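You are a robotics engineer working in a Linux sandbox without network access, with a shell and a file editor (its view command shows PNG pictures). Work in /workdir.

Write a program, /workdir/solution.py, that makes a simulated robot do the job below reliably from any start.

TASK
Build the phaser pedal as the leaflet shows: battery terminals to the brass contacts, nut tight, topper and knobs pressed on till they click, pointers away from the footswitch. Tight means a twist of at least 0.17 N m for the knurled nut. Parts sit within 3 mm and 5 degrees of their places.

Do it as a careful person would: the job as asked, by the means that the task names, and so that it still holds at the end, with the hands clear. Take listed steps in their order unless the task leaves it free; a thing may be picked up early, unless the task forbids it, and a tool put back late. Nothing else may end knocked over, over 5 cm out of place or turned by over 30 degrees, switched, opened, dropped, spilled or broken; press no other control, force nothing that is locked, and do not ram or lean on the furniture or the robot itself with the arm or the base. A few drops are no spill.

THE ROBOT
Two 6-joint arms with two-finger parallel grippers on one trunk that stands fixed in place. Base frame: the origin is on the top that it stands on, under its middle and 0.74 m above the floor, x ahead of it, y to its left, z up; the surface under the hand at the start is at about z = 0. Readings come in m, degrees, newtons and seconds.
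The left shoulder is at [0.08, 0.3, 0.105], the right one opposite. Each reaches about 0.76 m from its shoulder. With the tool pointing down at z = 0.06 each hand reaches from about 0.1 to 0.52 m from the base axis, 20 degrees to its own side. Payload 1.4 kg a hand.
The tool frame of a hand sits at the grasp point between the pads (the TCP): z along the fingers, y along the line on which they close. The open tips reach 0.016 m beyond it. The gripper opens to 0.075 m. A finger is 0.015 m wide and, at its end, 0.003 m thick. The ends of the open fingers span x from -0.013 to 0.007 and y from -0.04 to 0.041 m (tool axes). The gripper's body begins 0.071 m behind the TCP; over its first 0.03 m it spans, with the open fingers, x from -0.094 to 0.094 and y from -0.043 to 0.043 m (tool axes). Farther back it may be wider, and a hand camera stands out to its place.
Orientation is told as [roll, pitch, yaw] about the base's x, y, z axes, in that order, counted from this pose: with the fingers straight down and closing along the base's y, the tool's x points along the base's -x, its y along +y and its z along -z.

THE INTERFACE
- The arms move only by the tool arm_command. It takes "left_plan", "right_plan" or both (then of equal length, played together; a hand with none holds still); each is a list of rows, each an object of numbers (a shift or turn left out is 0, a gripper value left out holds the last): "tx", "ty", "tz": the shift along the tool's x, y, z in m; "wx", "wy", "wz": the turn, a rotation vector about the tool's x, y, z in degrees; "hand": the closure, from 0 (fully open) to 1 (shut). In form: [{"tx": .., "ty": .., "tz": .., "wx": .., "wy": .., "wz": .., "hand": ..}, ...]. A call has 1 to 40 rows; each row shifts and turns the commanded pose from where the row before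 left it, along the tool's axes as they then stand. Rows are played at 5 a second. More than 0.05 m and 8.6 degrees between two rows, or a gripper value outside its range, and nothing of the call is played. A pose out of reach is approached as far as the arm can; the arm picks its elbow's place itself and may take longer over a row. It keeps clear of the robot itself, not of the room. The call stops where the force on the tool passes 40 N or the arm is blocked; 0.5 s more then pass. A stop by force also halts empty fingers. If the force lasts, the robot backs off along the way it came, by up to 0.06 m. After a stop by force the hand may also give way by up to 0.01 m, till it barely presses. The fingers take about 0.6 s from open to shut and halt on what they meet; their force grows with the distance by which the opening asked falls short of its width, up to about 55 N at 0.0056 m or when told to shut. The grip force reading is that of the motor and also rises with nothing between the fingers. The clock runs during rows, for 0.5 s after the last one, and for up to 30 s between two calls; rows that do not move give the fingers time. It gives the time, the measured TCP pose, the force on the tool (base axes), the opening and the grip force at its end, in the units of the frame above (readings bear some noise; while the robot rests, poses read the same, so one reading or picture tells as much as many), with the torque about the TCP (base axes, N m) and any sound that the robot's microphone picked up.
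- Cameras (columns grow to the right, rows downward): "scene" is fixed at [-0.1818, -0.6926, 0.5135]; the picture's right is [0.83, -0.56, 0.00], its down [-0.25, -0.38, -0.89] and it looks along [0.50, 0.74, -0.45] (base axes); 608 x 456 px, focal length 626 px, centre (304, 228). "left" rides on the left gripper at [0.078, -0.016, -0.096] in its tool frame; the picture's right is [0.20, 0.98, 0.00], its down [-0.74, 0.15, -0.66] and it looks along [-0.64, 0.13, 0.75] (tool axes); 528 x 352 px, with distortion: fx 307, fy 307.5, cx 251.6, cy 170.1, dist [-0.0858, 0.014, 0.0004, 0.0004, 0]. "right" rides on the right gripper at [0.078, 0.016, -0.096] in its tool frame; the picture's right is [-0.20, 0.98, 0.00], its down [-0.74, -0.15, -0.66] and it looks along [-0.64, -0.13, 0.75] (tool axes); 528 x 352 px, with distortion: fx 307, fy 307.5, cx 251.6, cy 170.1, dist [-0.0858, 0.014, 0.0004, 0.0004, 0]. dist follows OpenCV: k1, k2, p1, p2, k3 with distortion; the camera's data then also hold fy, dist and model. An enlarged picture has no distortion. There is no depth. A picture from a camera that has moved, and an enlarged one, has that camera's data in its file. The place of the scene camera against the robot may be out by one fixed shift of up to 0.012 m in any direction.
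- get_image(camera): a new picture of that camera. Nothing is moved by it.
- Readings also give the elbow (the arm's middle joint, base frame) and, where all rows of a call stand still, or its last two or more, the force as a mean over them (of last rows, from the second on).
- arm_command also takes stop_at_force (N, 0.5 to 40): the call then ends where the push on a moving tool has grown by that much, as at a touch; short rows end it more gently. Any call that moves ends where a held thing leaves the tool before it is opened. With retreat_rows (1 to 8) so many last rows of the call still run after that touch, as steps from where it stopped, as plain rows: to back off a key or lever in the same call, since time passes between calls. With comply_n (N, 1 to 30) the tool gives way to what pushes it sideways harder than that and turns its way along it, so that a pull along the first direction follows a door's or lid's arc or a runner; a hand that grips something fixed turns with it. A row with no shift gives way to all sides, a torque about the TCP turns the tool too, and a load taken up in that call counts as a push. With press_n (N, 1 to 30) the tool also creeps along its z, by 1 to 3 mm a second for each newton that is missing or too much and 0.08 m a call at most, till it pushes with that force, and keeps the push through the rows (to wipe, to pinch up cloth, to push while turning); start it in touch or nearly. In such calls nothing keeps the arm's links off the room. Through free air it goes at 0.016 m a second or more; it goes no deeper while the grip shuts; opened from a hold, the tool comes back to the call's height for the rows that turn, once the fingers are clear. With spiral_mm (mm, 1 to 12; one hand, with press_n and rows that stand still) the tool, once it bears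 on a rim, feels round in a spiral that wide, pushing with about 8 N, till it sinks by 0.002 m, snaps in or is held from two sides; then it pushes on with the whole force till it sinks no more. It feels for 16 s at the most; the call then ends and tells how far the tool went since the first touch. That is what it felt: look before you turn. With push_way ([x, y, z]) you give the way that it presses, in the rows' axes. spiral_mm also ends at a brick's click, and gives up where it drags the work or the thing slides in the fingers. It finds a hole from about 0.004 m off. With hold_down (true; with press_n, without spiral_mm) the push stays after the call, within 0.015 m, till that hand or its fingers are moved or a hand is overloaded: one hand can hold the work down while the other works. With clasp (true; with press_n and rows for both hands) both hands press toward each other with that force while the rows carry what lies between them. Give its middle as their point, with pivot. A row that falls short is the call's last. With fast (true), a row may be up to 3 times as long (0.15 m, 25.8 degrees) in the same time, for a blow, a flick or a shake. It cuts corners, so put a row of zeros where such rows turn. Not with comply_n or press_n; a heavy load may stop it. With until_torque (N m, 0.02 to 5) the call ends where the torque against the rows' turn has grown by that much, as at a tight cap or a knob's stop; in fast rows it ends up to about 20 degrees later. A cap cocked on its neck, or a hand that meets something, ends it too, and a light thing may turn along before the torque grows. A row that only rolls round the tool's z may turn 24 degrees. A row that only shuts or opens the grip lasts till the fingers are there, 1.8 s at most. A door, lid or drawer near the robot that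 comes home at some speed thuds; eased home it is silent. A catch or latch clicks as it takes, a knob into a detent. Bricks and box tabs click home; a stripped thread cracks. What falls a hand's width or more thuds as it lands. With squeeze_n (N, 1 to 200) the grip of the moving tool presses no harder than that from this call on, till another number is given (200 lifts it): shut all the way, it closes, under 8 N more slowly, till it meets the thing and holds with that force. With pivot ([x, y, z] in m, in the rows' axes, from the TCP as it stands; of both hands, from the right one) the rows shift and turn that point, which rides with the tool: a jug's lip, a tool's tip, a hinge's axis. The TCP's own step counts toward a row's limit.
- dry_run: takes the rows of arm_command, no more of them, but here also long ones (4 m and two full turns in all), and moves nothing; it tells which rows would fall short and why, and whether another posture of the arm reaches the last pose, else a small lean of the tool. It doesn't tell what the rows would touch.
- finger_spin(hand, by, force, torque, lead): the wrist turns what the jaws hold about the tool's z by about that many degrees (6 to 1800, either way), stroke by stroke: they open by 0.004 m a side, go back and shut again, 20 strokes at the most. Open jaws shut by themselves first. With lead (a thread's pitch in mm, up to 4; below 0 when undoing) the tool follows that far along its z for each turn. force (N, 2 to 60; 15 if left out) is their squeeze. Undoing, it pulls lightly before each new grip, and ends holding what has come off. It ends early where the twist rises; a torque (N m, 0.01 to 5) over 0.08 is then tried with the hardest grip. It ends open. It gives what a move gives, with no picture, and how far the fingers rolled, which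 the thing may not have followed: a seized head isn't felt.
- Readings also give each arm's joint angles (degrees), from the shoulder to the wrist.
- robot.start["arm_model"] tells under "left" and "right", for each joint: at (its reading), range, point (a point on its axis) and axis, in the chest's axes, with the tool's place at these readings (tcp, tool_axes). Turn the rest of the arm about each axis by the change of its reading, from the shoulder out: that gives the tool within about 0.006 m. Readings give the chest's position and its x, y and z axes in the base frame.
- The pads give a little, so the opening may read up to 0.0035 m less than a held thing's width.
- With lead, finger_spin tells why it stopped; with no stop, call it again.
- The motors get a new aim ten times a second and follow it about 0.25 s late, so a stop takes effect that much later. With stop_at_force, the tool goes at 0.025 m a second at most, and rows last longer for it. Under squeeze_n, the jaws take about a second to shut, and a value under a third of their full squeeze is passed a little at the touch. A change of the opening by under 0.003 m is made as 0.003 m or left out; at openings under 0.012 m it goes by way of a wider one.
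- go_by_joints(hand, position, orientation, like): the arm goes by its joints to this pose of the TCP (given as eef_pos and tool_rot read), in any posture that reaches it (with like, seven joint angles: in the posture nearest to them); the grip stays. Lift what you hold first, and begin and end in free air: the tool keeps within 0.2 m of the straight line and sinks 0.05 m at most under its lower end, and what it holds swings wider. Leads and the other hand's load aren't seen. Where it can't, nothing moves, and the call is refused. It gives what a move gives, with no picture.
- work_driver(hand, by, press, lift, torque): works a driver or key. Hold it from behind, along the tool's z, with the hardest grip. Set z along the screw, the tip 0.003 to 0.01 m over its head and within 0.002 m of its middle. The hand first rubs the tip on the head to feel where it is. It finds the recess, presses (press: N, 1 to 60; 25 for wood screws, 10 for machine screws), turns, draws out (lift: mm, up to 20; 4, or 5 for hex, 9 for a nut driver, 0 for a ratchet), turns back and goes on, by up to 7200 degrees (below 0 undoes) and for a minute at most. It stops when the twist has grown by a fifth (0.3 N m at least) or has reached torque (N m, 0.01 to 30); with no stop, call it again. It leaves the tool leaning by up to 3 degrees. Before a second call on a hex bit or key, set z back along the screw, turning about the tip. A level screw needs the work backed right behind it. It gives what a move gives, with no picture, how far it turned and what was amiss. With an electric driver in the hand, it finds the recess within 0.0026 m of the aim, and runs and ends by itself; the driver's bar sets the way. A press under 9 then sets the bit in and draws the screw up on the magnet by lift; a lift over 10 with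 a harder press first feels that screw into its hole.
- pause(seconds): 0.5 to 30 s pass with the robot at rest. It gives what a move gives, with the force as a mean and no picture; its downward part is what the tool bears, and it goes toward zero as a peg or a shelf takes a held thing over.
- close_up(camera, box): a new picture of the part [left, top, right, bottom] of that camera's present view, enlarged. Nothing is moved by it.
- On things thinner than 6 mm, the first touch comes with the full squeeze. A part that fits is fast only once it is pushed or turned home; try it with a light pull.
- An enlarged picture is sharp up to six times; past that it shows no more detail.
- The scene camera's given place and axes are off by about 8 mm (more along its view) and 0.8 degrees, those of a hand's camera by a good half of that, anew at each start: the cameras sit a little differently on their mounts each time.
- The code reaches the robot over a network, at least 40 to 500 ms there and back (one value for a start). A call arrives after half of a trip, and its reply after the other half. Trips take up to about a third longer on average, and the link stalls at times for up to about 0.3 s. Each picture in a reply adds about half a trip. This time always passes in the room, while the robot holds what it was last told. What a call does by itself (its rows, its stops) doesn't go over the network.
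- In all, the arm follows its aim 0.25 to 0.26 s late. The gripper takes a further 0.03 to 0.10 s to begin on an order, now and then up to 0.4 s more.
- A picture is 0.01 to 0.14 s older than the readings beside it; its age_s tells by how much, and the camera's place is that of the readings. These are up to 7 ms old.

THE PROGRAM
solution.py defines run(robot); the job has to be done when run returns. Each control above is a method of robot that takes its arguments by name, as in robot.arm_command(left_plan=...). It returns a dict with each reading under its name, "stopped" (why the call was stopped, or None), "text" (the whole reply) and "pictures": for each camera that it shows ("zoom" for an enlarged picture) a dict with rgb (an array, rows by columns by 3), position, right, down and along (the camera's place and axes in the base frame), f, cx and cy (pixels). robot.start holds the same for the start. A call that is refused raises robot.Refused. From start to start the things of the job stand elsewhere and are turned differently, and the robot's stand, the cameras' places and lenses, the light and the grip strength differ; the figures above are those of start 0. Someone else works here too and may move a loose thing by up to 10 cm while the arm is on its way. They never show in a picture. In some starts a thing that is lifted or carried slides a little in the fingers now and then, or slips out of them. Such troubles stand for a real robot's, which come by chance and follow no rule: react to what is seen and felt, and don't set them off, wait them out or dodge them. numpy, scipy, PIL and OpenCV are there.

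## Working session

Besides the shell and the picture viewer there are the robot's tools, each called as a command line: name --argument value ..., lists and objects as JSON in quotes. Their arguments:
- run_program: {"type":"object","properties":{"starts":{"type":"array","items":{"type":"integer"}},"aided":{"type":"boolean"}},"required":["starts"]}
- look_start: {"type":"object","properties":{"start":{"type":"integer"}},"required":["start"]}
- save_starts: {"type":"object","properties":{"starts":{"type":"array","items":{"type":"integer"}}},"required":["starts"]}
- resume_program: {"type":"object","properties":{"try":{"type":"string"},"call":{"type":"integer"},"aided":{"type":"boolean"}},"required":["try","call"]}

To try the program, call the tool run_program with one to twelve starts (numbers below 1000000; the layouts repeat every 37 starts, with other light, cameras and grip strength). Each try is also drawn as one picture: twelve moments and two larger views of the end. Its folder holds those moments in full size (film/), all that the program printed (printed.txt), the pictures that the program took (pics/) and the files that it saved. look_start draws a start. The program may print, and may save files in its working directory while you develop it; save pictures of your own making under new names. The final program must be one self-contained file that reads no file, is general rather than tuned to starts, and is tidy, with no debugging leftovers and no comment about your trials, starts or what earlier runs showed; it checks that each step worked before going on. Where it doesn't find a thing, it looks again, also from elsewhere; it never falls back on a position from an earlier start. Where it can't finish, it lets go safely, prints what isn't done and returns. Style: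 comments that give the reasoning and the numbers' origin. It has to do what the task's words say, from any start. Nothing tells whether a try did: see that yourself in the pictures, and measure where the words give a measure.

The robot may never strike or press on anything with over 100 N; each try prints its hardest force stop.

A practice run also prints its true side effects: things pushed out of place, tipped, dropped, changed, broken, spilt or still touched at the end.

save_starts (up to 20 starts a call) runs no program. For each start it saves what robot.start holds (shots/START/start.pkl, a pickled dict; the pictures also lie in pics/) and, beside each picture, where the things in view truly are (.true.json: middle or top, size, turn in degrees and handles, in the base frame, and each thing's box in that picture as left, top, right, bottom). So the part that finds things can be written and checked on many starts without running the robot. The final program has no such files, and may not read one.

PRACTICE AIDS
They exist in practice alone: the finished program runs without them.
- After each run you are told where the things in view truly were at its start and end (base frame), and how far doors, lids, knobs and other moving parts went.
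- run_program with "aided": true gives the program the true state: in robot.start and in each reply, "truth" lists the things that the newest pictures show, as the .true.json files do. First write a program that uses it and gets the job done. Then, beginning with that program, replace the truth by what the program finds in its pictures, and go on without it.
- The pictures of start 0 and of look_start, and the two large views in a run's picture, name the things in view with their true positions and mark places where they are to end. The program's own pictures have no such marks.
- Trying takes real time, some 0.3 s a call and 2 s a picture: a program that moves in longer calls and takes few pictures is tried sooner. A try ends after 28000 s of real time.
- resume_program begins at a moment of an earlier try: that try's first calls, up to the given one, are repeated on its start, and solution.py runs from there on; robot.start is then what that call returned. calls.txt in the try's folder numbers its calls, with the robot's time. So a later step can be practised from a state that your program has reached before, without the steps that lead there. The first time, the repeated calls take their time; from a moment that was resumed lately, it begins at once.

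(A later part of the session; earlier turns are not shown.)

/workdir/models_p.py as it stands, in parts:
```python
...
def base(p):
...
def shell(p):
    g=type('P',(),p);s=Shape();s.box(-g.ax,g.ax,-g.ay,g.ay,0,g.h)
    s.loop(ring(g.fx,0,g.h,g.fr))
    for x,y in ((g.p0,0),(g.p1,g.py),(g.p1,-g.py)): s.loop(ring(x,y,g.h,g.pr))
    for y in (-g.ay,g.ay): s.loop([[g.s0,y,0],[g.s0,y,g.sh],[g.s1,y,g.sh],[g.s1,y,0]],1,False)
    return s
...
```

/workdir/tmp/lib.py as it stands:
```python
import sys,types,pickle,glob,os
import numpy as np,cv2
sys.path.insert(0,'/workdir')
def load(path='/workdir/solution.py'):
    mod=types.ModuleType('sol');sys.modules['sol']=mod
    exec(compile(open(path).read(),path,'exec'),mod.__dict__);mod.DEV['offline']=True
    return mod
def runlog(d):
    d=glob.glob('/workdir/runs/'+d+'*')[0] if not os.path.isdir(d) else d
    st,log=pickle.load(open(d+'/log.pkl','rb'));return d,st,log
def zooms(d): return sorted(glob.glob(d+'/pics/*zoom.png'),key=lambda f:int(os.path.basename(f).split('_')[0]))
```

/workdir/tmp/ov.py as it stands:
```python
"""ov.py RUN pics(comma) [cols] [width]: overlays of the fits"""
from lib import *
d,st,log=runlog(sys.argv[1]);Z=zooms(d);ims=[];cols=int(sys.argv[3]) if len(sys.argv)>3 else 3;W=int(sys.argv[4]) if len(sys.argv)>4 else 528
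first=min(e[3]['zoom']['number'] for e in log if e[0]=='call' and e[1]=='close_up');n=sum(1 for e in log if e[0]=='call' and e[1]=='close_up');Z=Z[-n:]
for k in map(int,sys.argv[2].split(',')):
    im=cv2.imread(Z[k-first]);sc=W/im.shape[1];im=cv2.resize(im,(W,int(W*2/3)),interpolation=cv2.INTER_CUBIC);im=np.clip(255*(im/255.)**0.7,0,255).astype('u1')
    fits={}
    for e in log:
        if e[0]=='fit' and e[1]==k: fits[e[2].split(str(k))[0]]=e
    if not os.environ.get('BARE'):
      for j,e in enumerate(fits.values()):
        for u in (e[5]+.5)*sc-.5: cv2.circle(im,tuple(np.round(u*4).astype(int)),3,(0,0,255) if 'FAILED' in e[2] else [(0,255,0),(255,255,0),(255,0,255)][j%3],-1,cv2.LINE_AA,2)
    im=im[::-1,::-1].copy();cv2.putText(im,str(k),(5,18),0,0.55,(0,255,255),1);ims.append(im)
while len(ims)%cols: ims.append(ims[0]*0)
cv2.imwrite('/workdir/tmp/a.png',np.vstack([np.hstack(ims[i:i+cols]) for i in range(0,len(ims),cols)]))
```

```bash
cd /workdir; awk '$1>=384 && $1<=447' runs/055_start340/trace.txt | grep -v -E "see (shell|base|circuit|red|cream)|fingers" | cut -c1-190; cd tmp; python3 ov.py 055_start340 190,191,202,203,210,211 3 640
```

```text
384 509.4    see topper l174 0.56/0.83 s6 len 94 d[ 0.33  0.59  0.96 -0.72 -0.73 -0.05]
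384 509.4   watch topper: miss [ 0.43 -0.57 -0.84 -0.84 -0.27 -0.62] doubt [0.71 0.73 0.45 0.37 0.35 1.65]
384 509.4  done topper [ 0.43 -0.57 -0.84 -0.84 -0.27 -0.62]
384 509.4 CHECKPOINT done topper at call 384
385 509.4    dry every row is in reach
385 509.4   grip black knob 0 0 14 hold 0
386 509.4    dry every row is in reach
388 514.2    see black knob r175 0.47/0.79 s1 len 151 d[ 1.03 -0.44 -0.35  0.05  0.03 -0.08]
389 514.2    see black knob r176 0.50/0.76 s3 len 151 d[-0.43 -0.08  0.46 -0.08  0.14 -0.16]
389 514.2   pick black knob: miss [  0.26  -0.21 -80.28] F 0.2
391 517.6    see black knob r177 0.54/0.79 s1 len 147 d[-0.31  0.32  0.29 -0.09  0.11  0.01]
391 517.6   pick black knob: miss [  0.86   0.67 -20.88] F 0.2
393 519.6    see black knob r178 0.45/0.80 s8 len 144 d[-0.31  1.28  0.45 -0.01  0.07 -0.01]
393 519.6   pick black knob: miss [1.09 1.06 0.45] F 0.6
395 521.7    see black knob r179 0.47/0.79 s4 len 144 d[-0.8  -0.32  0.29  0.01  0.07  0.02]
395 521.7   pick black knob: miss [-0.16 -0.27  1.04] F 0.3
397 523.8    see black knob r180 0.51/0.80 s1 len 144 d[-0.22 -0.05  0.43  0.    0.05 -0.  ]
397 523.8   pick black knob: miss [ 0.33 -0.26  0.91] F -0.4
398 525.8       arm_command squeeze_n=50 F[-0.8 -0.5  0.1] M[0.03 0.   0.01] w14.8 None | 
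398 525.8   gripped black knob: opening 14.8
399 525.8    see black knob r181 0.48/0.74 s1 len 99 d[-0.43  0.52  0.24 -0.09  0.21  0.16]
399 525.8   held black knob: [-0.67 -0.35 -0.12  0.17  0.04 -0.16]
400 525.8    dry every row is in reach
402 530.4      rival shell 0.25 s6 -> 0.83 s12 len 406 d[ 2.82 -5.43 -2.59  2.9   1.88 -0.64] SWITCH
402 530.4    see black knob r182 0.46/0.76 s0 len 99 d[-0.18 -0.01  0.27  0.05 -0.02  0.04]
403 530.4      rival shell 0.53 s40 -> 0.70 s8 len 400 d[-4.26  1.81  1.68 -3.17 -1.76  0.26] SWITCH
403 530.4    see black knob l183 0.48/0.85 s2 len 44 d[ 0.74  0.54  0.    0.1  -0.1   0.06]
403 530.4   watch black knob: miss [-0.92  3.92 38.9   0.54 -0.15  0.27] doubt [0.72 0.52 0.39 0.42 0.37 0.9 ]
405 533.2      rival shell 0.27 s18 -> 0.80 s5 len 417 d[ 2.79 -1.66 -1.15  3.87  2.27 -0.49] SWITCH
405 533.2    see black knob r184 0.48/0.76 s0 len 99 d[-0.15 -0.04  0.19 -0.02  0.04 -0.06]
406 533.2      rival shell 0.48 s39 -> 0.68 s5 len 419 d[-2.83  1.69  1.36 -3.84 -2.27  0.39] SWITCH
406 533.2    see black knob l185 0.48/0.85 s0 len 45 d[ 0.06 -0.13 -0.23  0.09 -0.1   0.02]
406 533.2   watch black knob: miss [-1.77  1.92 24.27  0.22 -0.06  0.17] doubt [0.67 0.48 0.39 0.37 0.33 0.79]
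408 535.9      rival shell 0.24 s8 -> 0.80 s4 len 412 d[ 2.27 -1.45 -1.03  4.48  2.07 -0.38] SWITCH
408 535.9    see black knob r186 0.49/0.76 s0 len 99 d[-0.05 -0.02  0.08 -0.04 -0.   -0.05]
409 535.9      rival shell 0.46 s56 -> 0.67 s5 len 414 d[-2.48  1.64  1.26 -4.42 -2.09  0.35] SWITCH
409 535.9    see black knob l187 0.46/0.85 s1 len 45 d[ 0.16  0.07 -0.14  0.11 -0.11  0.02]
409 535.9   watch black knob: miss [-1.37  1.41 16.92  0.25 -0.25  0.08] doubt [0.63 0.46 0.38 0.34 0.31 0.72]
411 538.7      rival shell 0.25 s7 -> 0.80 s3 len 405 d[ 1.41 -1.01 -0.54  4.75  2.4  -0.36] SWITCH
411 538.7    see black knob r188 0.48/0.76 s0 len 99 d[-0.08 -0.01  0.1  -0.01  0.03  0.04]
412 538.7      rival shell 0.45 s59 -> 0.68 s8 len 410 d[-3.55  1.98  1.65 -5.13 -1.23 -1.54] SWITCH
412 538.7    see black knob l189 0.44/0.84 s1 len 44 d[ 0.29  0.32 -0.06  0.06 -0.11  0.03]
412 538.7   watch black knob: miss [-0.79  0.3  12.77 -0.25  0.31  0.02] doubt [0.64 0.48 0.41 0.32 0.29 0.67]
413 542.0   lowered black knob to 5.9: [ 0.59  0.53 11.11  0.04 -0.39  0.13] F 4.6
414 542.0      rival shell 0.85 s82 -> 0.75 s12 len 270 d[ 1.32 -5.47 -3.94  0.45 -0.86  1.73]
414 542.0    see black knob r190 0.48/0.75 s0 len 99 d[-0.11 -0.01  0.17 -0.07 -0.11 -0.09]
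415 542.0      rival shell 0.68 s1 -> 0.67 s1 len 410 d[ 1.1  -0.28 -0.35  0.3  -0.96  1.58]
415 542.0    see black knob l191 0.46/0.86 s1 len 44 d[-0.03 -0.31  0.24  0.12 -0.15  0.01]
415 542.0   watch black knob: miss [ 0.39  0.3  11.39  0.01 -0.61  0.08] doubt [0.85 0.72 0.46 0.46 0.43 0.93]
415 542.0  black knob caught at [ 0.39  0.3  11.39  0.01 -0.61  0.08]
417 544.8      rival shell 0.26 s21 -> 0.65 s10 len 264 d[ 4.46 -2.86 -2.29  2.35  0.97  1.58] SWITCH
417 544.8    see black knob r192 0.49/0.75 s1 len 99 d[-0.06 -0.05  0.11 -0.07  0.13  0.12]
418 544.8      rival shell 0.70 s55 -> 0.67 s3 len 417 d[-1.69  1.6   1.14 -2.   -2.17  0.45] SWITCH
418 544.8    see black knob l193 0.43/0.84 s4 len 44 d[ 0.7   0.5  -0.14  0.08 -0.12  0.04]
418 544.8   watch black knob: miss [-1.09  0.98 17.31 -0.14  0.44  0.1 ] doubt [0.69 0.51 0.41 0.39 0.36 0.78]
420 547.5    see black knob r194 0.50/0.76 s1 len 99 d[-0.13 -0.03  0.16  0.03  0.16 -0.02]
421 547.5      rival shell 0.69 s14 -> 0.68 s3 len 426 d[-2.01  1.58  1.56  0.02 -0.02 -0.  ]
421 547.5    see black knob l195 0.41/0.82 s15 len 44 d[ 0.53  0.45 -0.08 -0.12  0.14  0.09]
421 547.5   watch black knob: miss [-2.46  2.55 22.78  0.04  0.74  0.47] doubt [0.57 0.41 0.35 0.34 0.29 0.66]
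423 550.2    see black knob r196 0.48/0.77 s0 len 99 d[-0.07 -0.03  0.11 -0.08  0.03 -0.05]
424 550.2      rival shell 0.68 s8 -> 0.67 s2 len 418 d[-1.65  1.12  1.11  0.13 -0.06 -0.08]
424 550.2    see black knob l197 0.43/0.83 s11 len 44 d[ 0.27  0.24  0.25 -0.07  0.08  0.06]
424 550.2   watch black knob: miss [-2.66  0.26 17.71 -0.11  0.28  0.  ] doubt [0.52 0.37 0.33 0.3  0.26 0.6 ]
426 552.9    see black knob r198 0.48/0.76 s0 len 99 d[-0.05 -0.04  0.08 -0.08  0.   -0.02]
427 552.9      rival shell 0.68 s6 -> 0.67 s1 len 414 d[-1.37  0.87  0.84  0.11 -0.05 -0.18]
427 552.9    see black knob l199 0.42/0.80 s8 len 44 d[ 0.1   0.13  0.43 -0.04  0.04  0.04]
427 552.9   watch black knob: miss [-1.55  0.29 15.28 -0.    0.06 -0.11] doubt [0.49 0.35 0.31 0.28 0.24 0.56]
429 555.7    see black knob r200 0.49/0.78 s0 len 99 d[-0.05 -0.03  0.07 -0.04  0.02 -0.03]
430 555.7      rival shell 0.68 s4 -> 0.68 s1 len 416 d[-1.07  0.69  0.64  0.12 -0.08 -0.12]
430 555.7    see black knob l201 0.43/0.79 s6 len 45 d[ 0.22  0.16  0.14 -0.08  0.03  0.04]
430 555.7   watch black knob: miss [-0.75 -0.5  14.64  0.03 -0.05 -0.27] doubt [0.47 0.33 0.3  0.26 0.22 0.52]
431 558.9   lowered black knob to 5.9: [ 0.29 -0.61 13.23  0.22 -0.48  0.12] F 5.9
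432 558.9    see black knob r202 0.47/0.75 s1 len 98 d[-0.17 -0.12  0.19 -0.18  0.21  0.05]
433 558.9      rival shell 0.67 s4 -> 0.67 s1 len 411 d[-1.07  0.66  0.48  0.12 -0.08 -0.16]
433 558.9    see black knob l203 0.38/0.81 s9 len 44 d[ 0.3   0.26  0.24  0.12 -0.15  0.03]
433 558.9   watch black knob: miss [ 0.2  -0.09 13.65  0.31 -0.42  0.19] doubt [0.51 0.36 0.29 0.44 0.39 0.78]
433 558.9  black knob caught at [ 0.2  -0.09 13.65  0.31 -0.42  0.19]
435 561.8    see black knob r204 0.48/0.75 s1 len 98 d[-0.12 -0.05  0.14 -0.11  0.03 -0.05]
436 561.8      rival shell 0.68 s2 -> 0.68 s0 len 424 d[-0.71  0.39  0.37  0.11 -0.07 -0.15]
436 561.8    see black knob l205 0.46/0.82 s4 len 44 d[ 0.26  0.16 -0.02  0.01 -0.07  0.04]
436 561.8   watch black knob: miss [ 1.72 -0.3  21.05 -0.15 -0.59  0.02] doubt [0.47 0.33 0.28 0.36 0.32 0.7 ]
438 564.5    see black knob r206 0.48/0.76 s1 len 99 d[-0.08 -0.04  0.08 -0.11  0.08 -0.03]
439 564.5      rival shell 0.68 s1 -> 0.68 s0 len 424 d[-0.54  0.29  0.27  0.1  -0.08 -0.12]
439 564.5    see black knob l207 0.46/0.81 s4 len 44 d[ 0.24  0.14 -0.01 -0.01 -0.03  0.04]
439 564.5   watch black knob: miss [ 0.66  0.61 24.51  0.05 -0.1   0.04] doubt [0.44 0.31 0.27 0.32 0.28 0.64]
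441 567.3    see black knob r208 0.48/0.77 s1 len 99 d[-0.06 -0.03  0.05 -0.06  0.07 -0.04]
442 567.3      rival shell 0.68 s3 -> 0.68 s0 len 416 d[-0.66  0.31  0.26  0.15 -0.08 -0.18]
442 567.3    see black knob l209 0.43/0.82 s3 len 44 d[ 0.26  0.1  -0.28 -0.02 -0.06  0.04]
442 567.3   watch black knob: miss [-1.57  0.2  16.8  -0.09  0.08 -0.02] doubt [0.42 0.3  0.26 0.29 0.26 0.58]
443 571.3   lowered black knob to 5.9: [-0.84 -0.25 11.58 -0.01 -0.24 -0.13] F 7.1
444 571.3    see black knob r210 0.49/0.75 s1 len 98 d[-0.22 -0.12  0.33 -0.2   0.13  0.07]
445 571.3      rival shell 0.67 s5 -> 0.67 s1 len 410 d[-0.53  1.02  0.33  0.13 -0.06 -0.18]
445 571.3    see black knob l211 0.30/0.82 s23 len 43 d[-0.06  0.22  1.17  0.1  -0.12  0.06]
445 571.3   watch black knob: miss [-0.5   0.53 13.89  0.03 -0.22  0.13] doubt [0.46 0.34 0.26 0.44 0.39 0.81]
445 571.3  black knob caught at [-0.5   0.53 13.89  0.03 -0.22  0.13]
447 574.1    see black knob r212 0.49/0.76 s1 len 99 d[-0.13 -0.01  0.07  0.01  0.19 -0.07]
```

View /workdir/tmp/a.png

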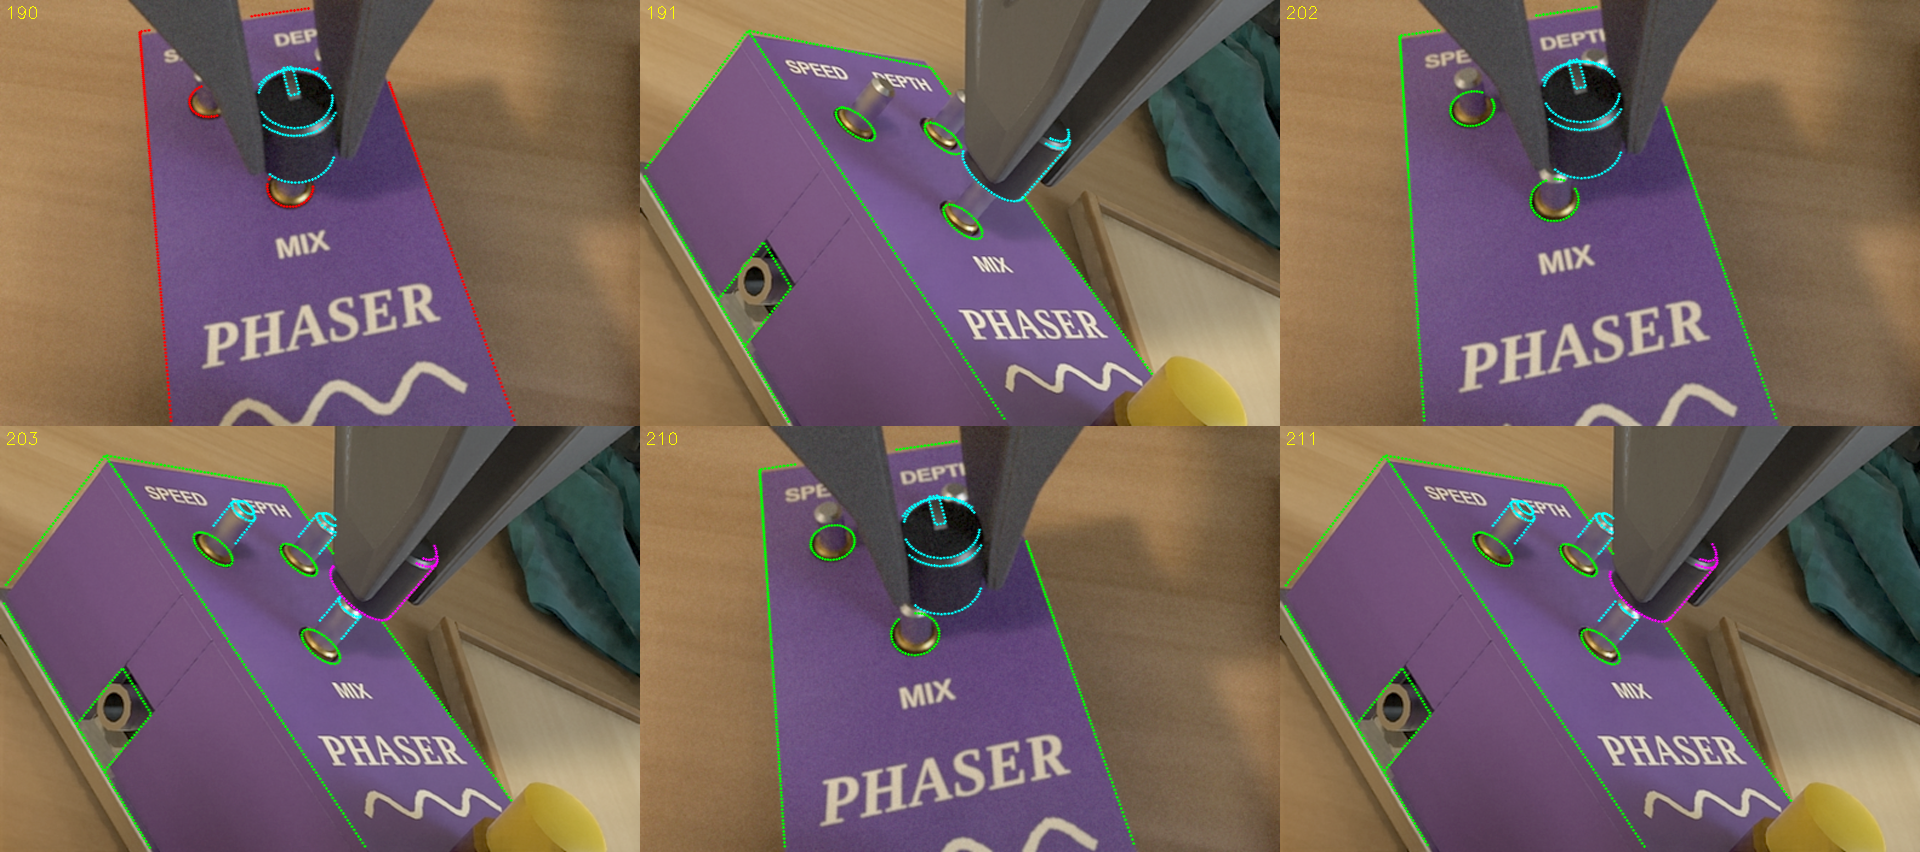

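```bash
cd /workdir; awk '$1>=212 && $1<=403' runs/055_start340/trace.txt | grep -E "(shell|base|circuit|standby)" | grep -v -E "watch|lowered|CHECK" | cut -c1-130 | sed 's/  */ /g' | awk 'NR<=22 || NR>50'; for d in runs/05[1245]_*; do n=$(grep -c "rival shell.*SWITCH" $d/trace.txt); m=$(grep -c "rival base.*SWITCH" $d/trace.txt); [ $((n+m)) -gt 0 ] && echo -n "$(basename $d) $n/$m; "; done
```

```text
212 255.8 see base l116 0.49/0.80 s3 len 687 d[ 0.37 -0.2 -0.16 -0. 0.04 0.02]
212 255.8 see shell l116 0.59/0.85 s1 len 540 d[ 0.43 -0.02 -0.12 -0.02 0.01 -0.03]
218 266.3 rival circuit board 0.69 s3 -> 0.67 s2 len 161 d[-2.12 -0.75 0.73 1.22 2.18 -0.25]
218 266.3 see circuit board r117 0.23/0.69 s3 len 153 d[-0.35 -1.21 0.26 0.05 0.12 -0.36]
218 266.3 see shell r117 0.62/0.85 s0 len 299 d[-0.02 0.05 0.06 -0.02 0.21 -0.05]
219 266.3 see base l118 0.32/0.82 s4 len 300 d[ 0.79 0.07 -0.21 -0.03 0.02 0.18]
219 266.3 see shell l118 0.52/0.84 s3 len 346 d[-0.74 -0.19 0.56 -0.11 -0. 0.13]
223 272.0 rival circuit board 0.65 s2 -> 0.67 s1 len 162 d[-0.1 -1.48 0.64 -1.68 -0.56 -0.29]
223 272.0 see circuit board r119 0.20/0.65 s2 len 156 d[-0.24 -0.61 0.72 -0.11 -0.09 -0.14]
223 272.0 see shell r119 0.62/0.86 s2 len 374 d[-0.59 0.51 -0.15 0.4 0.62 0.05]
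224 272.0 see circuit board l120 0.17/0.75 s7 len 153 d[ 0.68 1.4 -0.17 0.06 -0. 0.45]
224 272.0 see base l120 0.33/0.82 s12 len 297 d[ 0.12 -1.08 -0.16 -0.01 0.01 -0.06]
224 272.0 see shell l120 0.57/0.78 s11 len 698 d[-1.03 0.37 0.64 -0.07 -0.27 -0.21]
224 272.0 done shell [-0.39 0.89 -0.09 0.14 0.14 -0.06]
238 288.8 see shell r126 0.44/0.79 s5 len 280 d[-1.99 -0.74 0.08 0.06 -0.01 0.05]
238 288.8 see base r126 0.22/0.76 s18 len 148 d[ 0.74 0.49 -0.79 0.07 -0.19 -0.09]
239 288.8 rival shell 0.69 s40 -> 0.84 s33 len 304 d[-2.34 8.07 4.35 0.76 -0.14 0.95] SWITCH
239 288.8 see shell l127 0.48/0.84 s33 len 304 d[-2.34 8.07 4.35 0.76 -0.14 0.95]
241 291.5 rival shell 0.23 s2 -> 0.41 s3 len 403 d[-1.03 -1.57 1.31 3.84 0.17 3.02]
241 291.5 see shell r128 0.06/0.23 s2 len 253 d[-0.08 -0.09 0.13 0.12 0.14 -0.15] FAILED
242 291.5 see shell l129 0.52/0.83 s4 len 295 d[-1.01 0.93 0.79 -0.01 0.02 0.04]
244 294.2 rival shell 0.47 s7 -> 0.45 s4 len 381 d[-1.29 -2.33 0.92 1.83 2.11 2.99]
286 360.1 see shell l145 0.45/0.82 s0 len 249 d[ 0.04 0.5 0.05 0.01 -0.01 -0.09]
292 372.5 rival shell 0.38 s22 -> 0.32 s8 len 267 d[ 1.63 -4.09 -2.82 4.79 3.66 2.81]
292 372.5 see shell r146 0.08/0.38 s22 len 300 d[ 1.96 2.78 -1.26 1.23 -0.04 -1.68] FAILED
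292 372.5 see base r146 0.17/0.48 s6 len 305 d[ 0.15 -0.26 0.31 0.73 0.09 -0.72] FAILED
293 372.5 see shell l147 0.46/0.80 s1 len 250 d[ 0.2 0.32 -0.07 0.03 -0.01 -0.26]
299 385.0 rival shell 0.29 s24 -> 0.41 s6 len 267 d[ 2.55 -3.9 -2.32 3.44 0.3 0.64]
299 385.0 see shell r148 0.08/0.29 s24 len 310 d[ 4. -0.56 -0.58 -1.04 -0.96 0.08] FAILED
299 385.0 see base r148 0.16/0.50 s4 len 300 d[-1.26 1.23 -0.4 0.54 0.11 -0.64] FAILED
300 385.0 see shell l149 0.44/0.79 s1 len 247 d[ 0.48 0.2 -0.04 0.02 0. 0.23]
306 397.6 rival shell 0.29 s5 -> 0.31 s12 len 267 d[ 4.63 -4.54 -0.31 5.77 1.27 1.49]
306 397.6 see shell r150 0.08/0.29 s5 len 312 d[-0.1 1.31 0.5 -0.36 -0.15 -1.58] FAILED
306 397.6 see base r150 0.16/0.48 s5 len 304 d[ 0.27 -0.04 -0.51 0.62 0.07 -0.63] FAILED
307 397.6 see shell l151 0.44/0.78 s0 len 249 d[-0.12 0.3 -0.07 0.02 -0. 0.05]
313 410.1 rival shell 0.29 s13 -> 0.34 s6 len 267 d[ 1.58 -3.25 -2.36 5.01 3.23 2.94]
313 410.1 see shell r152 0.07/0.29 s13 len 316 d[-2.57 2.57 -1.93 0.51 0.4 -0.88] FAILED
313 410.1 see base r152 0.17/0.49 s5 len 312 d[-0.73 0.54 -0.22 0.63 0.19 -0.39] FAILED
314 410.1 see shell l153 0.43/0.79 s0 len 249 d[ 0.1 0.36 -0.01 0.01 0. 0.21]
330 440.7 rival shell 0.31 s8 -> 0.37 s7 len 267 d[ 1.65 -4.05 -2.82 4.33 2.64 2.2 ]
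330 440.7 see shell r154 0.08/0.31 s8 len 291 d[ 2.87 1.62 -0.89 0.16 -0.37 -0.79] FAILED
330 440.7 see base r154 0.17/0.49 s6 len 310 d[-0.99 0.31 -0.29 0.67 0.14 -0.57] FAILED
331 440.7 see shell l155 0.43/0.79 s2 len 255 d[ 0.46 0.63 -0.26 0.06 0.01 0.13]
347 468.1 rival shell 0.49 s42 -> 0.48 s5 len 471 d[-0.82 -2.45 0. 4.94 5.71 0.3 ]
347 468.1 see shell r156 0.28/0.49 s42 len 462 d[ 2.44 -4.77 2.08 -1.59 -0.27 -0.63] FAILED
348 468.1 see shell l157 0.47/0.81 s4 len 286 d[ 0.9 0. -0.42 0.08 0.02 -0.87]
362 485.5 rival shell 0.49 s70 -> 0.39 s4 len 433 d[-1.97 -1.97 -0.47 2.67 2.19 3.57]
362 485.5 see shell r163 0.20/0.49 s70 len 282 d[-2.68 -3.1 0.94 -0.89 1.85 -0.38] FAILED
362 485.5 see base r163 0.19/0.75 s7 len 155 d[-0.77 -0.25 -0.4 0.2 -0.37 -0.4 ]
363 485.5 see shell l164 0.47/0.82 s4 len 255 d[ 0.36 0.05 -0.25 0.1 -0. -0.05]
365 488.2 rival shell 0.45 s4 -> 0.40 s5 len 407 d[-1.01 -2.3 -1.53 1.45 3.31 3.86]
365 488.2 see shell r165 0.17/0.45 s4 len 261 d[ 0.45 0.06 -0.59 -0.09 0.2 -0.21] FAILED
366 488.2 see shell l166 0.47/0.82 s1 len 256 d[ 0.16 -0.07 -0.1 0.06 0. -0.03]
368 490.9 rival shell 0.46 s9 -> 0.38 s5 len 396 d[-0.95 -1.43 -3.09 2.13 4.06 4.46]
368 490.9 see shell r167 0.17/0.46 s9 len 247 d[ 1.25 -1.09 -0.17 -0.08 0.07 -0.32] FAILED
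369 490.9 see shell l168 0.47/0.81 s1 len 254 d[ 0.1 -0.07 -0.06 0.03 0.02 -0. ]
371 493.7 rival shell 0.46 s8 -> 0.39 s5 len 398 d[-1.04 -1.29 -2.81 2.51 4.27 4.73]
371 493.7 see shell r169 0.17/0.46 s8 len 249 d[ 0.83 -0.04 0.1 -0.07 -0.02 -0.45] FAILED
372 493.7 see shell l170 0.46/0.81 s1 len 254 d[ 0.11 -0.01 -0.03 0.03 0.02 0.01]
376 500.1 rival shell 0.48 s2 -> 0.40 s3 len 355 d[ 0.3 -0.72 -2.94 2.55 2.31 4.58]
376 500.1 see shell r171 0.21/0.48 s2 len 241 d[ 0.36 0.33 0.63 0.06 -0.13 -0.26] FAILED
377 500.1 see shell l172 0.44/0.80 s1 len 239 d[ 0.18 -0.07 -0.09 0.05 0.02 -0.03]
383 509.4 rival shell 0.51 s16 -> 0.39 s3 len 379 d[ 0.17 -1.24 -2.42 3.24 1.53 4.2 ]
383 509.4 see shell r173 0.24/0.51 s16 len 250 d[ 0.18 -3.31 2.21 0.06 0.05 -0.28] FAILED
384 509.4 see shell l174 0.43/0.81 s1 len 246 d[ 0.79 0.2 -0.07 0.01 0.01 0.27]
402 530.4 rival shell 0.25 s6 -> 0.83 s12 len 406 d[ 2.82 -5.43 -2.59 2.9 1.88 -0.64] SWITCH
402 530.4 see shell r182 0.43/0.83 s12 len 406 d[ 2.82 -5.43 -2.59 2.9 1.88 -0.64]
403 530.4 rival shell 0.53 s40 -> 0.70 s8 len 400 d[-4.26 1.81 1.68 -3.17 -1.76 0.26] SWITCH
403 530.4 see shell l183 0.49/0.70 s8 len 400 d[-4.26 1.81 1.68 -3.17 -1.76 0.26]
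403 530.4 see circuit board l183 0.20/0.80 s2 len 76 d[ 0.24 0.65 -0.36 -0. 0.07 -0.04]
051_start302 1/0; 051_start303 1/0; 051_start306 2/0; 051_start310 1/0; 052_start312 1/0; 052_start313 1/1; 052_start316 1/0; 052_start317 2/0; 052_start318 1/0; 052_start319 1/1; 052_start321 1/1; 054_start314 1/0; 054_start317 1/1; 054_start319 1/0; 055_start337 0/2; 055_start339 0/1; 055_start340 18/1; 055_start344 1/0; 055_start345 1/0; 
```

```bash
cd /workdir; awk '$1>=224 && $1<=256' runs/055_start340/trace.txt | grep -v -E "knob|topper|dry|pick" | cut -c1-150 | sed 's/  */ /g'; cd tmp; python3 ov.py 055_start340 120,126,127,128,129,156 3 640
```

```text
224 272.0 see circuit board l120 0.17/0.75 s7 len 153 d[ 0.68 1.4 -0.17 0.06 -0. 0.45]
224 272.0 see base l120 0.33/0.82 s12 len 297 d[ 0.12 -1.08 -0.16 -0.01 0.01 -0.06]
224 272.0 see shell l120 0.57/0.78 s11 len 698 d[-1.03 0.37 0.64 -0.07 -0.27 -0.21]
224 272.0 watch shell: miss [-0.39 0.89 -0.09 0.14 0.14 -0.06] doubt [0.21 0.17 0.16 0.13 0.12 0.16]
224 272.0 done shell [-0.39 0.89 -0.09 0.14 0.14 -0.06]
224 272.0 CHECKPOINT done shell at call 224
225 272.0 grip nut 0 0 14 hold 0
228 276.8 fingers right 0.76 s32 [ 4.14 -0.8 -7.28 -0.15 -0.14 0.08]
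228 276.8 see nut r121 0.56/0.82 s2 len 158 d[ 1.12 -0.6 -0.63 -0.09 -0.18 0.03]
229 276.8 see nut r122 0.51/0.81 s4 len 160 d[ 0.44 -0.24 -0.65 -0.02 0.08 -0.03]
231 280.4 see nut r123 0.54/0.83 s2 len 151 d[ 0.2 0.44 -0.75 0.04 0.16 0.07]
233 282.4 see nut r124 0.51/0.83 s3 len 149 d[ 0.44 -0.53 -0.22 0.08 0.14 0.06]
234 284.4 arm_command squeeze_n=50 F[0.8 0.5 2. ] M[-0.01 -0.03 0.01] w23.8 None | 
234 284.4 gripped nut: opening 23.8
235 284.4 see nut r125 0.55/0.83 s0 len 116 d[ 0.14 0.29 -0.08 0.14 0.53 0.43]
235 284.4 held nut: [ 0.37 -0.31 0.44 -0.07 0.53 -0.27]
238 288.8 see shell r126 0.44/0.79 s5 len 280 d[-1.99 -0.74 0.08 0.06 -0.01 0.05]
238 288.8 see base r126 0.22/0.76 s18 len 148 d[ 0.74 0.49 -0.79 0.07 -0.19 -0.09]
238 288.8 see nut r126 0.57/0.84 s0 len 117 d[ 0.03 0.02 -0.06 0.01 0.09 0.2 ]
239 288.8 rival shell 0.69 s40 -> 0.84 s33 len 304 d[-2.34 8.07 4.35 0.76 -0.14 0.95] SWITCH
239 288.8 see shell l127 0.48/0.84 s33 len 304 d[-2.34 8.07 4.35 0.76 -0.14 0.95]
239 288.8 see nut l127 0.16/0.33 s12 len 53 d[ 1.02 0.55 -0.42 -0.27 0.3 -0.12] FAILED
239 288.8 watch nut: miss [ 1.03 1.67 39.62 0.53 0.1 0.15] doubt [0.33 0.19 0.47 0.43 0.34 0.58]
241 291.5 rival shell 0.23 s2 -> 0.41 s3 len 403 d[-1.03 -1.57 1.31 3.84 0.17 3.02]
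241 291.5 see shell r128 0.06/0.23 s2 len 253 d[-0.08 -0.09 0.13 0.12 0.14 -0.15] FAILED
241 291.5 see nut r128 0.55/0.83 s0 len 116 d[-0. 0.01 -0.02 -0.01 0.02 0.01]
242 291.5 see shell l129 0.52/0.83 s4 len 295 d[-1.01 0.93 0.79 -0.01 0.02 0.04]
242 291.5 see nut l129 0.22/0.77 s30 len 49 d[ 2.37 1.63 -0.58 0.04 -0.03 0.21]
242 291.5 watch nut: miss [ 0.89 1.45 31.33 0.17 0.19 0.27] doubt [0.35 0.33 0.3 0.34 0.29 0.48]
244 294.2 rival shell 0.47 s7 -> 0.45 s4 len 381 d[-1.29 -2.33 0.92 1.83 2.11 2.99]
244 294.2 see shell r130 0.21/0.47 s7 len 250 d[ 0.07 -0.66 -0.05 0.1 0.21 -0.43] FAILED
244 294.2 see nut r130 0.54/0.82 s0 len 116 d[-0.1 -0.04 0.15 -0.02 0.01 -0.05]
245 294.2 see shell l131 0.51/0.82 s1 len 295 d[-0.44 0.14 0.33 -0. 0.01 0. ]
245 294.2 see nut l131 0.51/0.80 s1 len 58 d[ 0.13 0.23 -0.15 0.1 -0.04 0.11]
245 294.2 watch nut: miss [-0.81 0.77 25.46 0.13 0.14 0.33] doubt [0.4 0.39 0.33 0.3 0.26 0.43]
247 296.9 rival shell 0.47 s7 -> 0.47 s4 len 389 d[-0.93 -2.43 0.73 1.63 1.67 3.14]
247 296.9 see shell r132 0.21/0.47 s7 len 250 d[ 0.51 -0.75 -0.38 0.03 0.09 -0.5 ] FAILED
247 296.9 see nut r132 0.53/0.80 s0 len 116 d[-0.11 -0.04 0.16 -0.02 0. -0.07]
248 296.9 see shell l133 0.51/0.82 s0 len 296 d[-0.2 0.12 0.18 -0.01 0.01 0.01]
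248 296.9 see nut l133 0.51/0.79 s0 len 57 d[ 0. 0.15 0.15 0.05 -0.04 0.07]
248 296.9 watch nut: miss [ 0.35 0.1 23.46 -0.03 -0.22 -0.06] doubt [0.43 0.43 0.35 0.27 0.25 0.4 ]
249 300.6 lowered nut to 12.7: [ 0.09 0.79 12.9 0.17 -0.12 0.04] F 0.0
250 302.4 lowered nut to 6.4: [ 0.72 -0.56 9.28 0.28 -0.13 -0.06] F 2.8
252 303.9 rival shell 0.49 s5 -> 0.48 s3 len 296 d[ 1.85 -1.72 0.07 3.51 -0.03 2.42]
252 303.9 see shell r134 0.23/0.49 s5 len 223 d[-0.19 -1.04 0.63 0.23 -0.02 -0.55] FAILED
252 303.9 see base r134 0.17/0.72 s7 len 136 d[ 1.44 1.01 0.32 0.24 -0.01 0.38]
252 303.9 see nut r134 0.55/0.82 s0 len 116 d[-0.12 -0.04 0.2 0.05 0.28 -0.04]
253 303.9 see shell l135 0.45/0.80 s2 len 269 d[-0.63 0.21 0.22 0.03 -0.01 -0.19]
253 303.9 see nut l135 0.22/0.76 s27 len 45 d[ 1.43 0.79 0.44 -0.18 0.32 0.41]
253 303.9 watch nut: miss [ 0.72 -0.21 4.95 0.14 0.51 -0.07] doubt [0.25 0.16 0.32 0.44 0.39 0.57]
253 303.9 CHECKPOINT in nut at call 253
256 310.6 arm_command fast=True F[ 0. 1.2 -0.1] M[ 0.01 0. -0.04] w39.8 None | 
```

View /workdir/tmp/a.png

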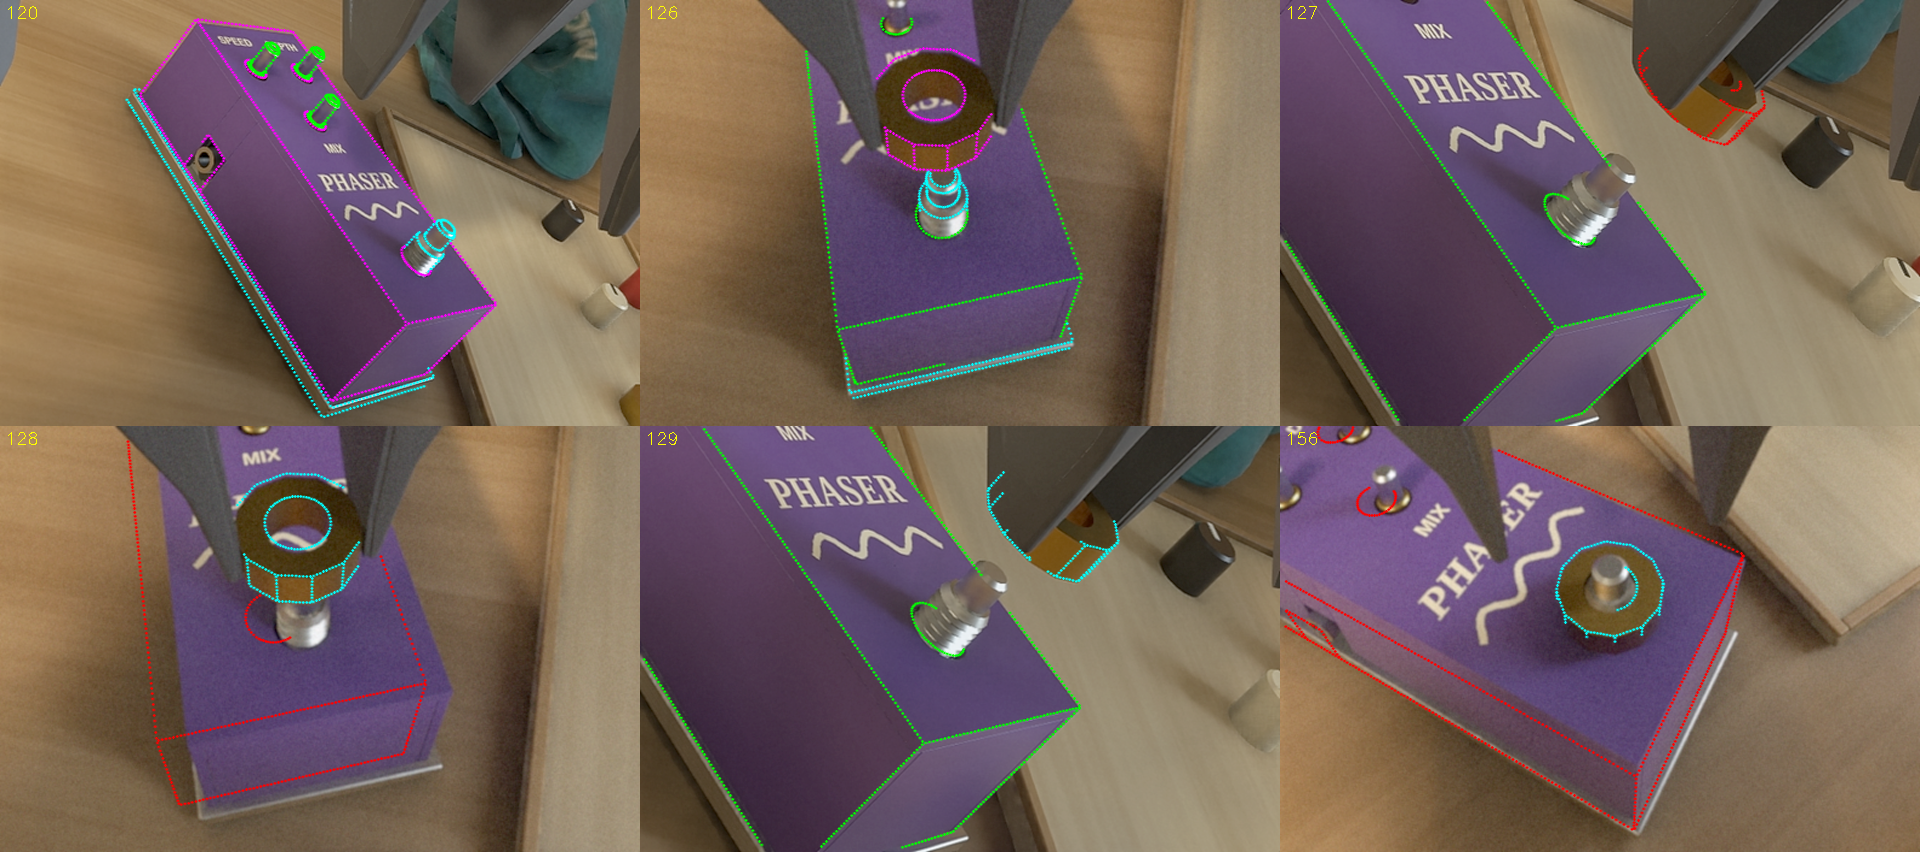

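```bash
cd /workdir; for d in runs/05[1245]_*; do [ $d = runs/055_start340 ] && continue; awk -v d=$(basename $d) '/ done shell/{s=1} / done circuit/{b=1} / done nut/{n=1} /rival (shell|circuit).*SWITCH/{ if ((s && /shell/)||(b && /circuit/)) {getline nx; split(nx,a," "); print d, (n?"N":"-"), $1, $4,$5,$6,$7,$8,$9,$10,$11,$12,$13,$14,$15,$16,$17,$18,$19, a[5],a[6]}}' $d/trace.txt; done | cut -c1-160; for d in runs/05[1245]_*; do echo -n "$(grep -c 'see shell.*FAILED' $d/trace.txt) "; done; echo; cat tmp/exk.py | head -40; ls tmp/rep* 2>/dev/null
```

```text
051_start302 N 387 circuit board 0.70 s27 -> 0.77 s1 len 77 d[-1.42 0.21 0.13 1.06 -0.24 -0.04] SWITCH board r175
051_start306 N 372 shell 0.60 s11 -> 0.74 s4 len 247 d[-0.13 2.45 -0.76 3.92 1.91 -0.1 ] SWITCH r165 0.42/0.74
051_start306 N 373 shell 0.81 s322 -> 0.84 s8 len 250 d[ 2.4 -3.22 0.77 -3.8 -2.11 -0.02] SWITCH l166 0.39/0.84
052_start313 - 354 shell 0.86 s59 -> 0.87 s9 len 329 d[-1.49 -5.02 -1.43 -0.19 1.59 -5.14] SWITCH  r160 0.48/0.87
052_start319 - 214 circuit board 0.65 s6 -> 0.75 s4 len 65 d[-0.4 0.43 -1.4 6.91 -0.84 1.42] SWITCH board l108
052_start321 - 281 shell 0.80 s52 -> 0.85 s0 len 342 d[ 0.31 0.24 0.1 -0.16 0.07 -0.09] SWITCH r142 0.54/0.85
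054_start317 - 379 shell 0.43 s41 -> 0.83 s12 len 393 d[ 0.41 -5.94 0.46 -0.02 0.14 -7.32] SWITCH r166 0.42/0.83
054_start317 N 406 circuit board 0.23 s8 -> 0.77 s13 len 121 d[-1.55 -6.09 0.96 -0.17 0.09 -5.06] SWITCH board l181
054_start319 - 187 circuit board 0.67 s16 -> 0.73 s1 len 30 d[-0.11 0.13 -0.25 3.66 0.38 0.38] SWITCH board l99
054_start323 N 401 circuit board 0.74 s31 -> 0.81 s1 len 87 d[-1.36 0.86 0.39 0.73 -0.64 -0.13] SWITCH board r184
055_start345 N 403 circuit board 0.72 s39 -> 0.76 s1 len 60 d[-1.47 0.39 -0.03 0.53 -0.58 0.34] SWITCH board r177
055_start345 N 404 circuit board 0.78 s38 -> 0.79 s1 len 146 d[ 1.1 -0.3 0.17 -0.75 0.63 -0.44] board l178
0 0 0 0 0 0 0 0 0 0 0 0 0 0 0 0 0 0 4 0 0 0 0 0 0 2 0 0 0 0 0 0 0 0 0 0 0 0 0 0 22 0 0 0 0 2 0 0 
def main(robot):
    late = robot.start['time_s'] > 800
    job = restore(robot, '/workdir/runs/044_start65/ck735.pkl' if late else '/workdir/runs/044_start57/ck619.pkl')
    Job.survey = lambda self: None
    try:
        job.build()
    except Exception as e:
        print(traceback.format_exc())
    print([(p.name, p.done) for p in job.parts[6:]])
tmp/replay.py
```

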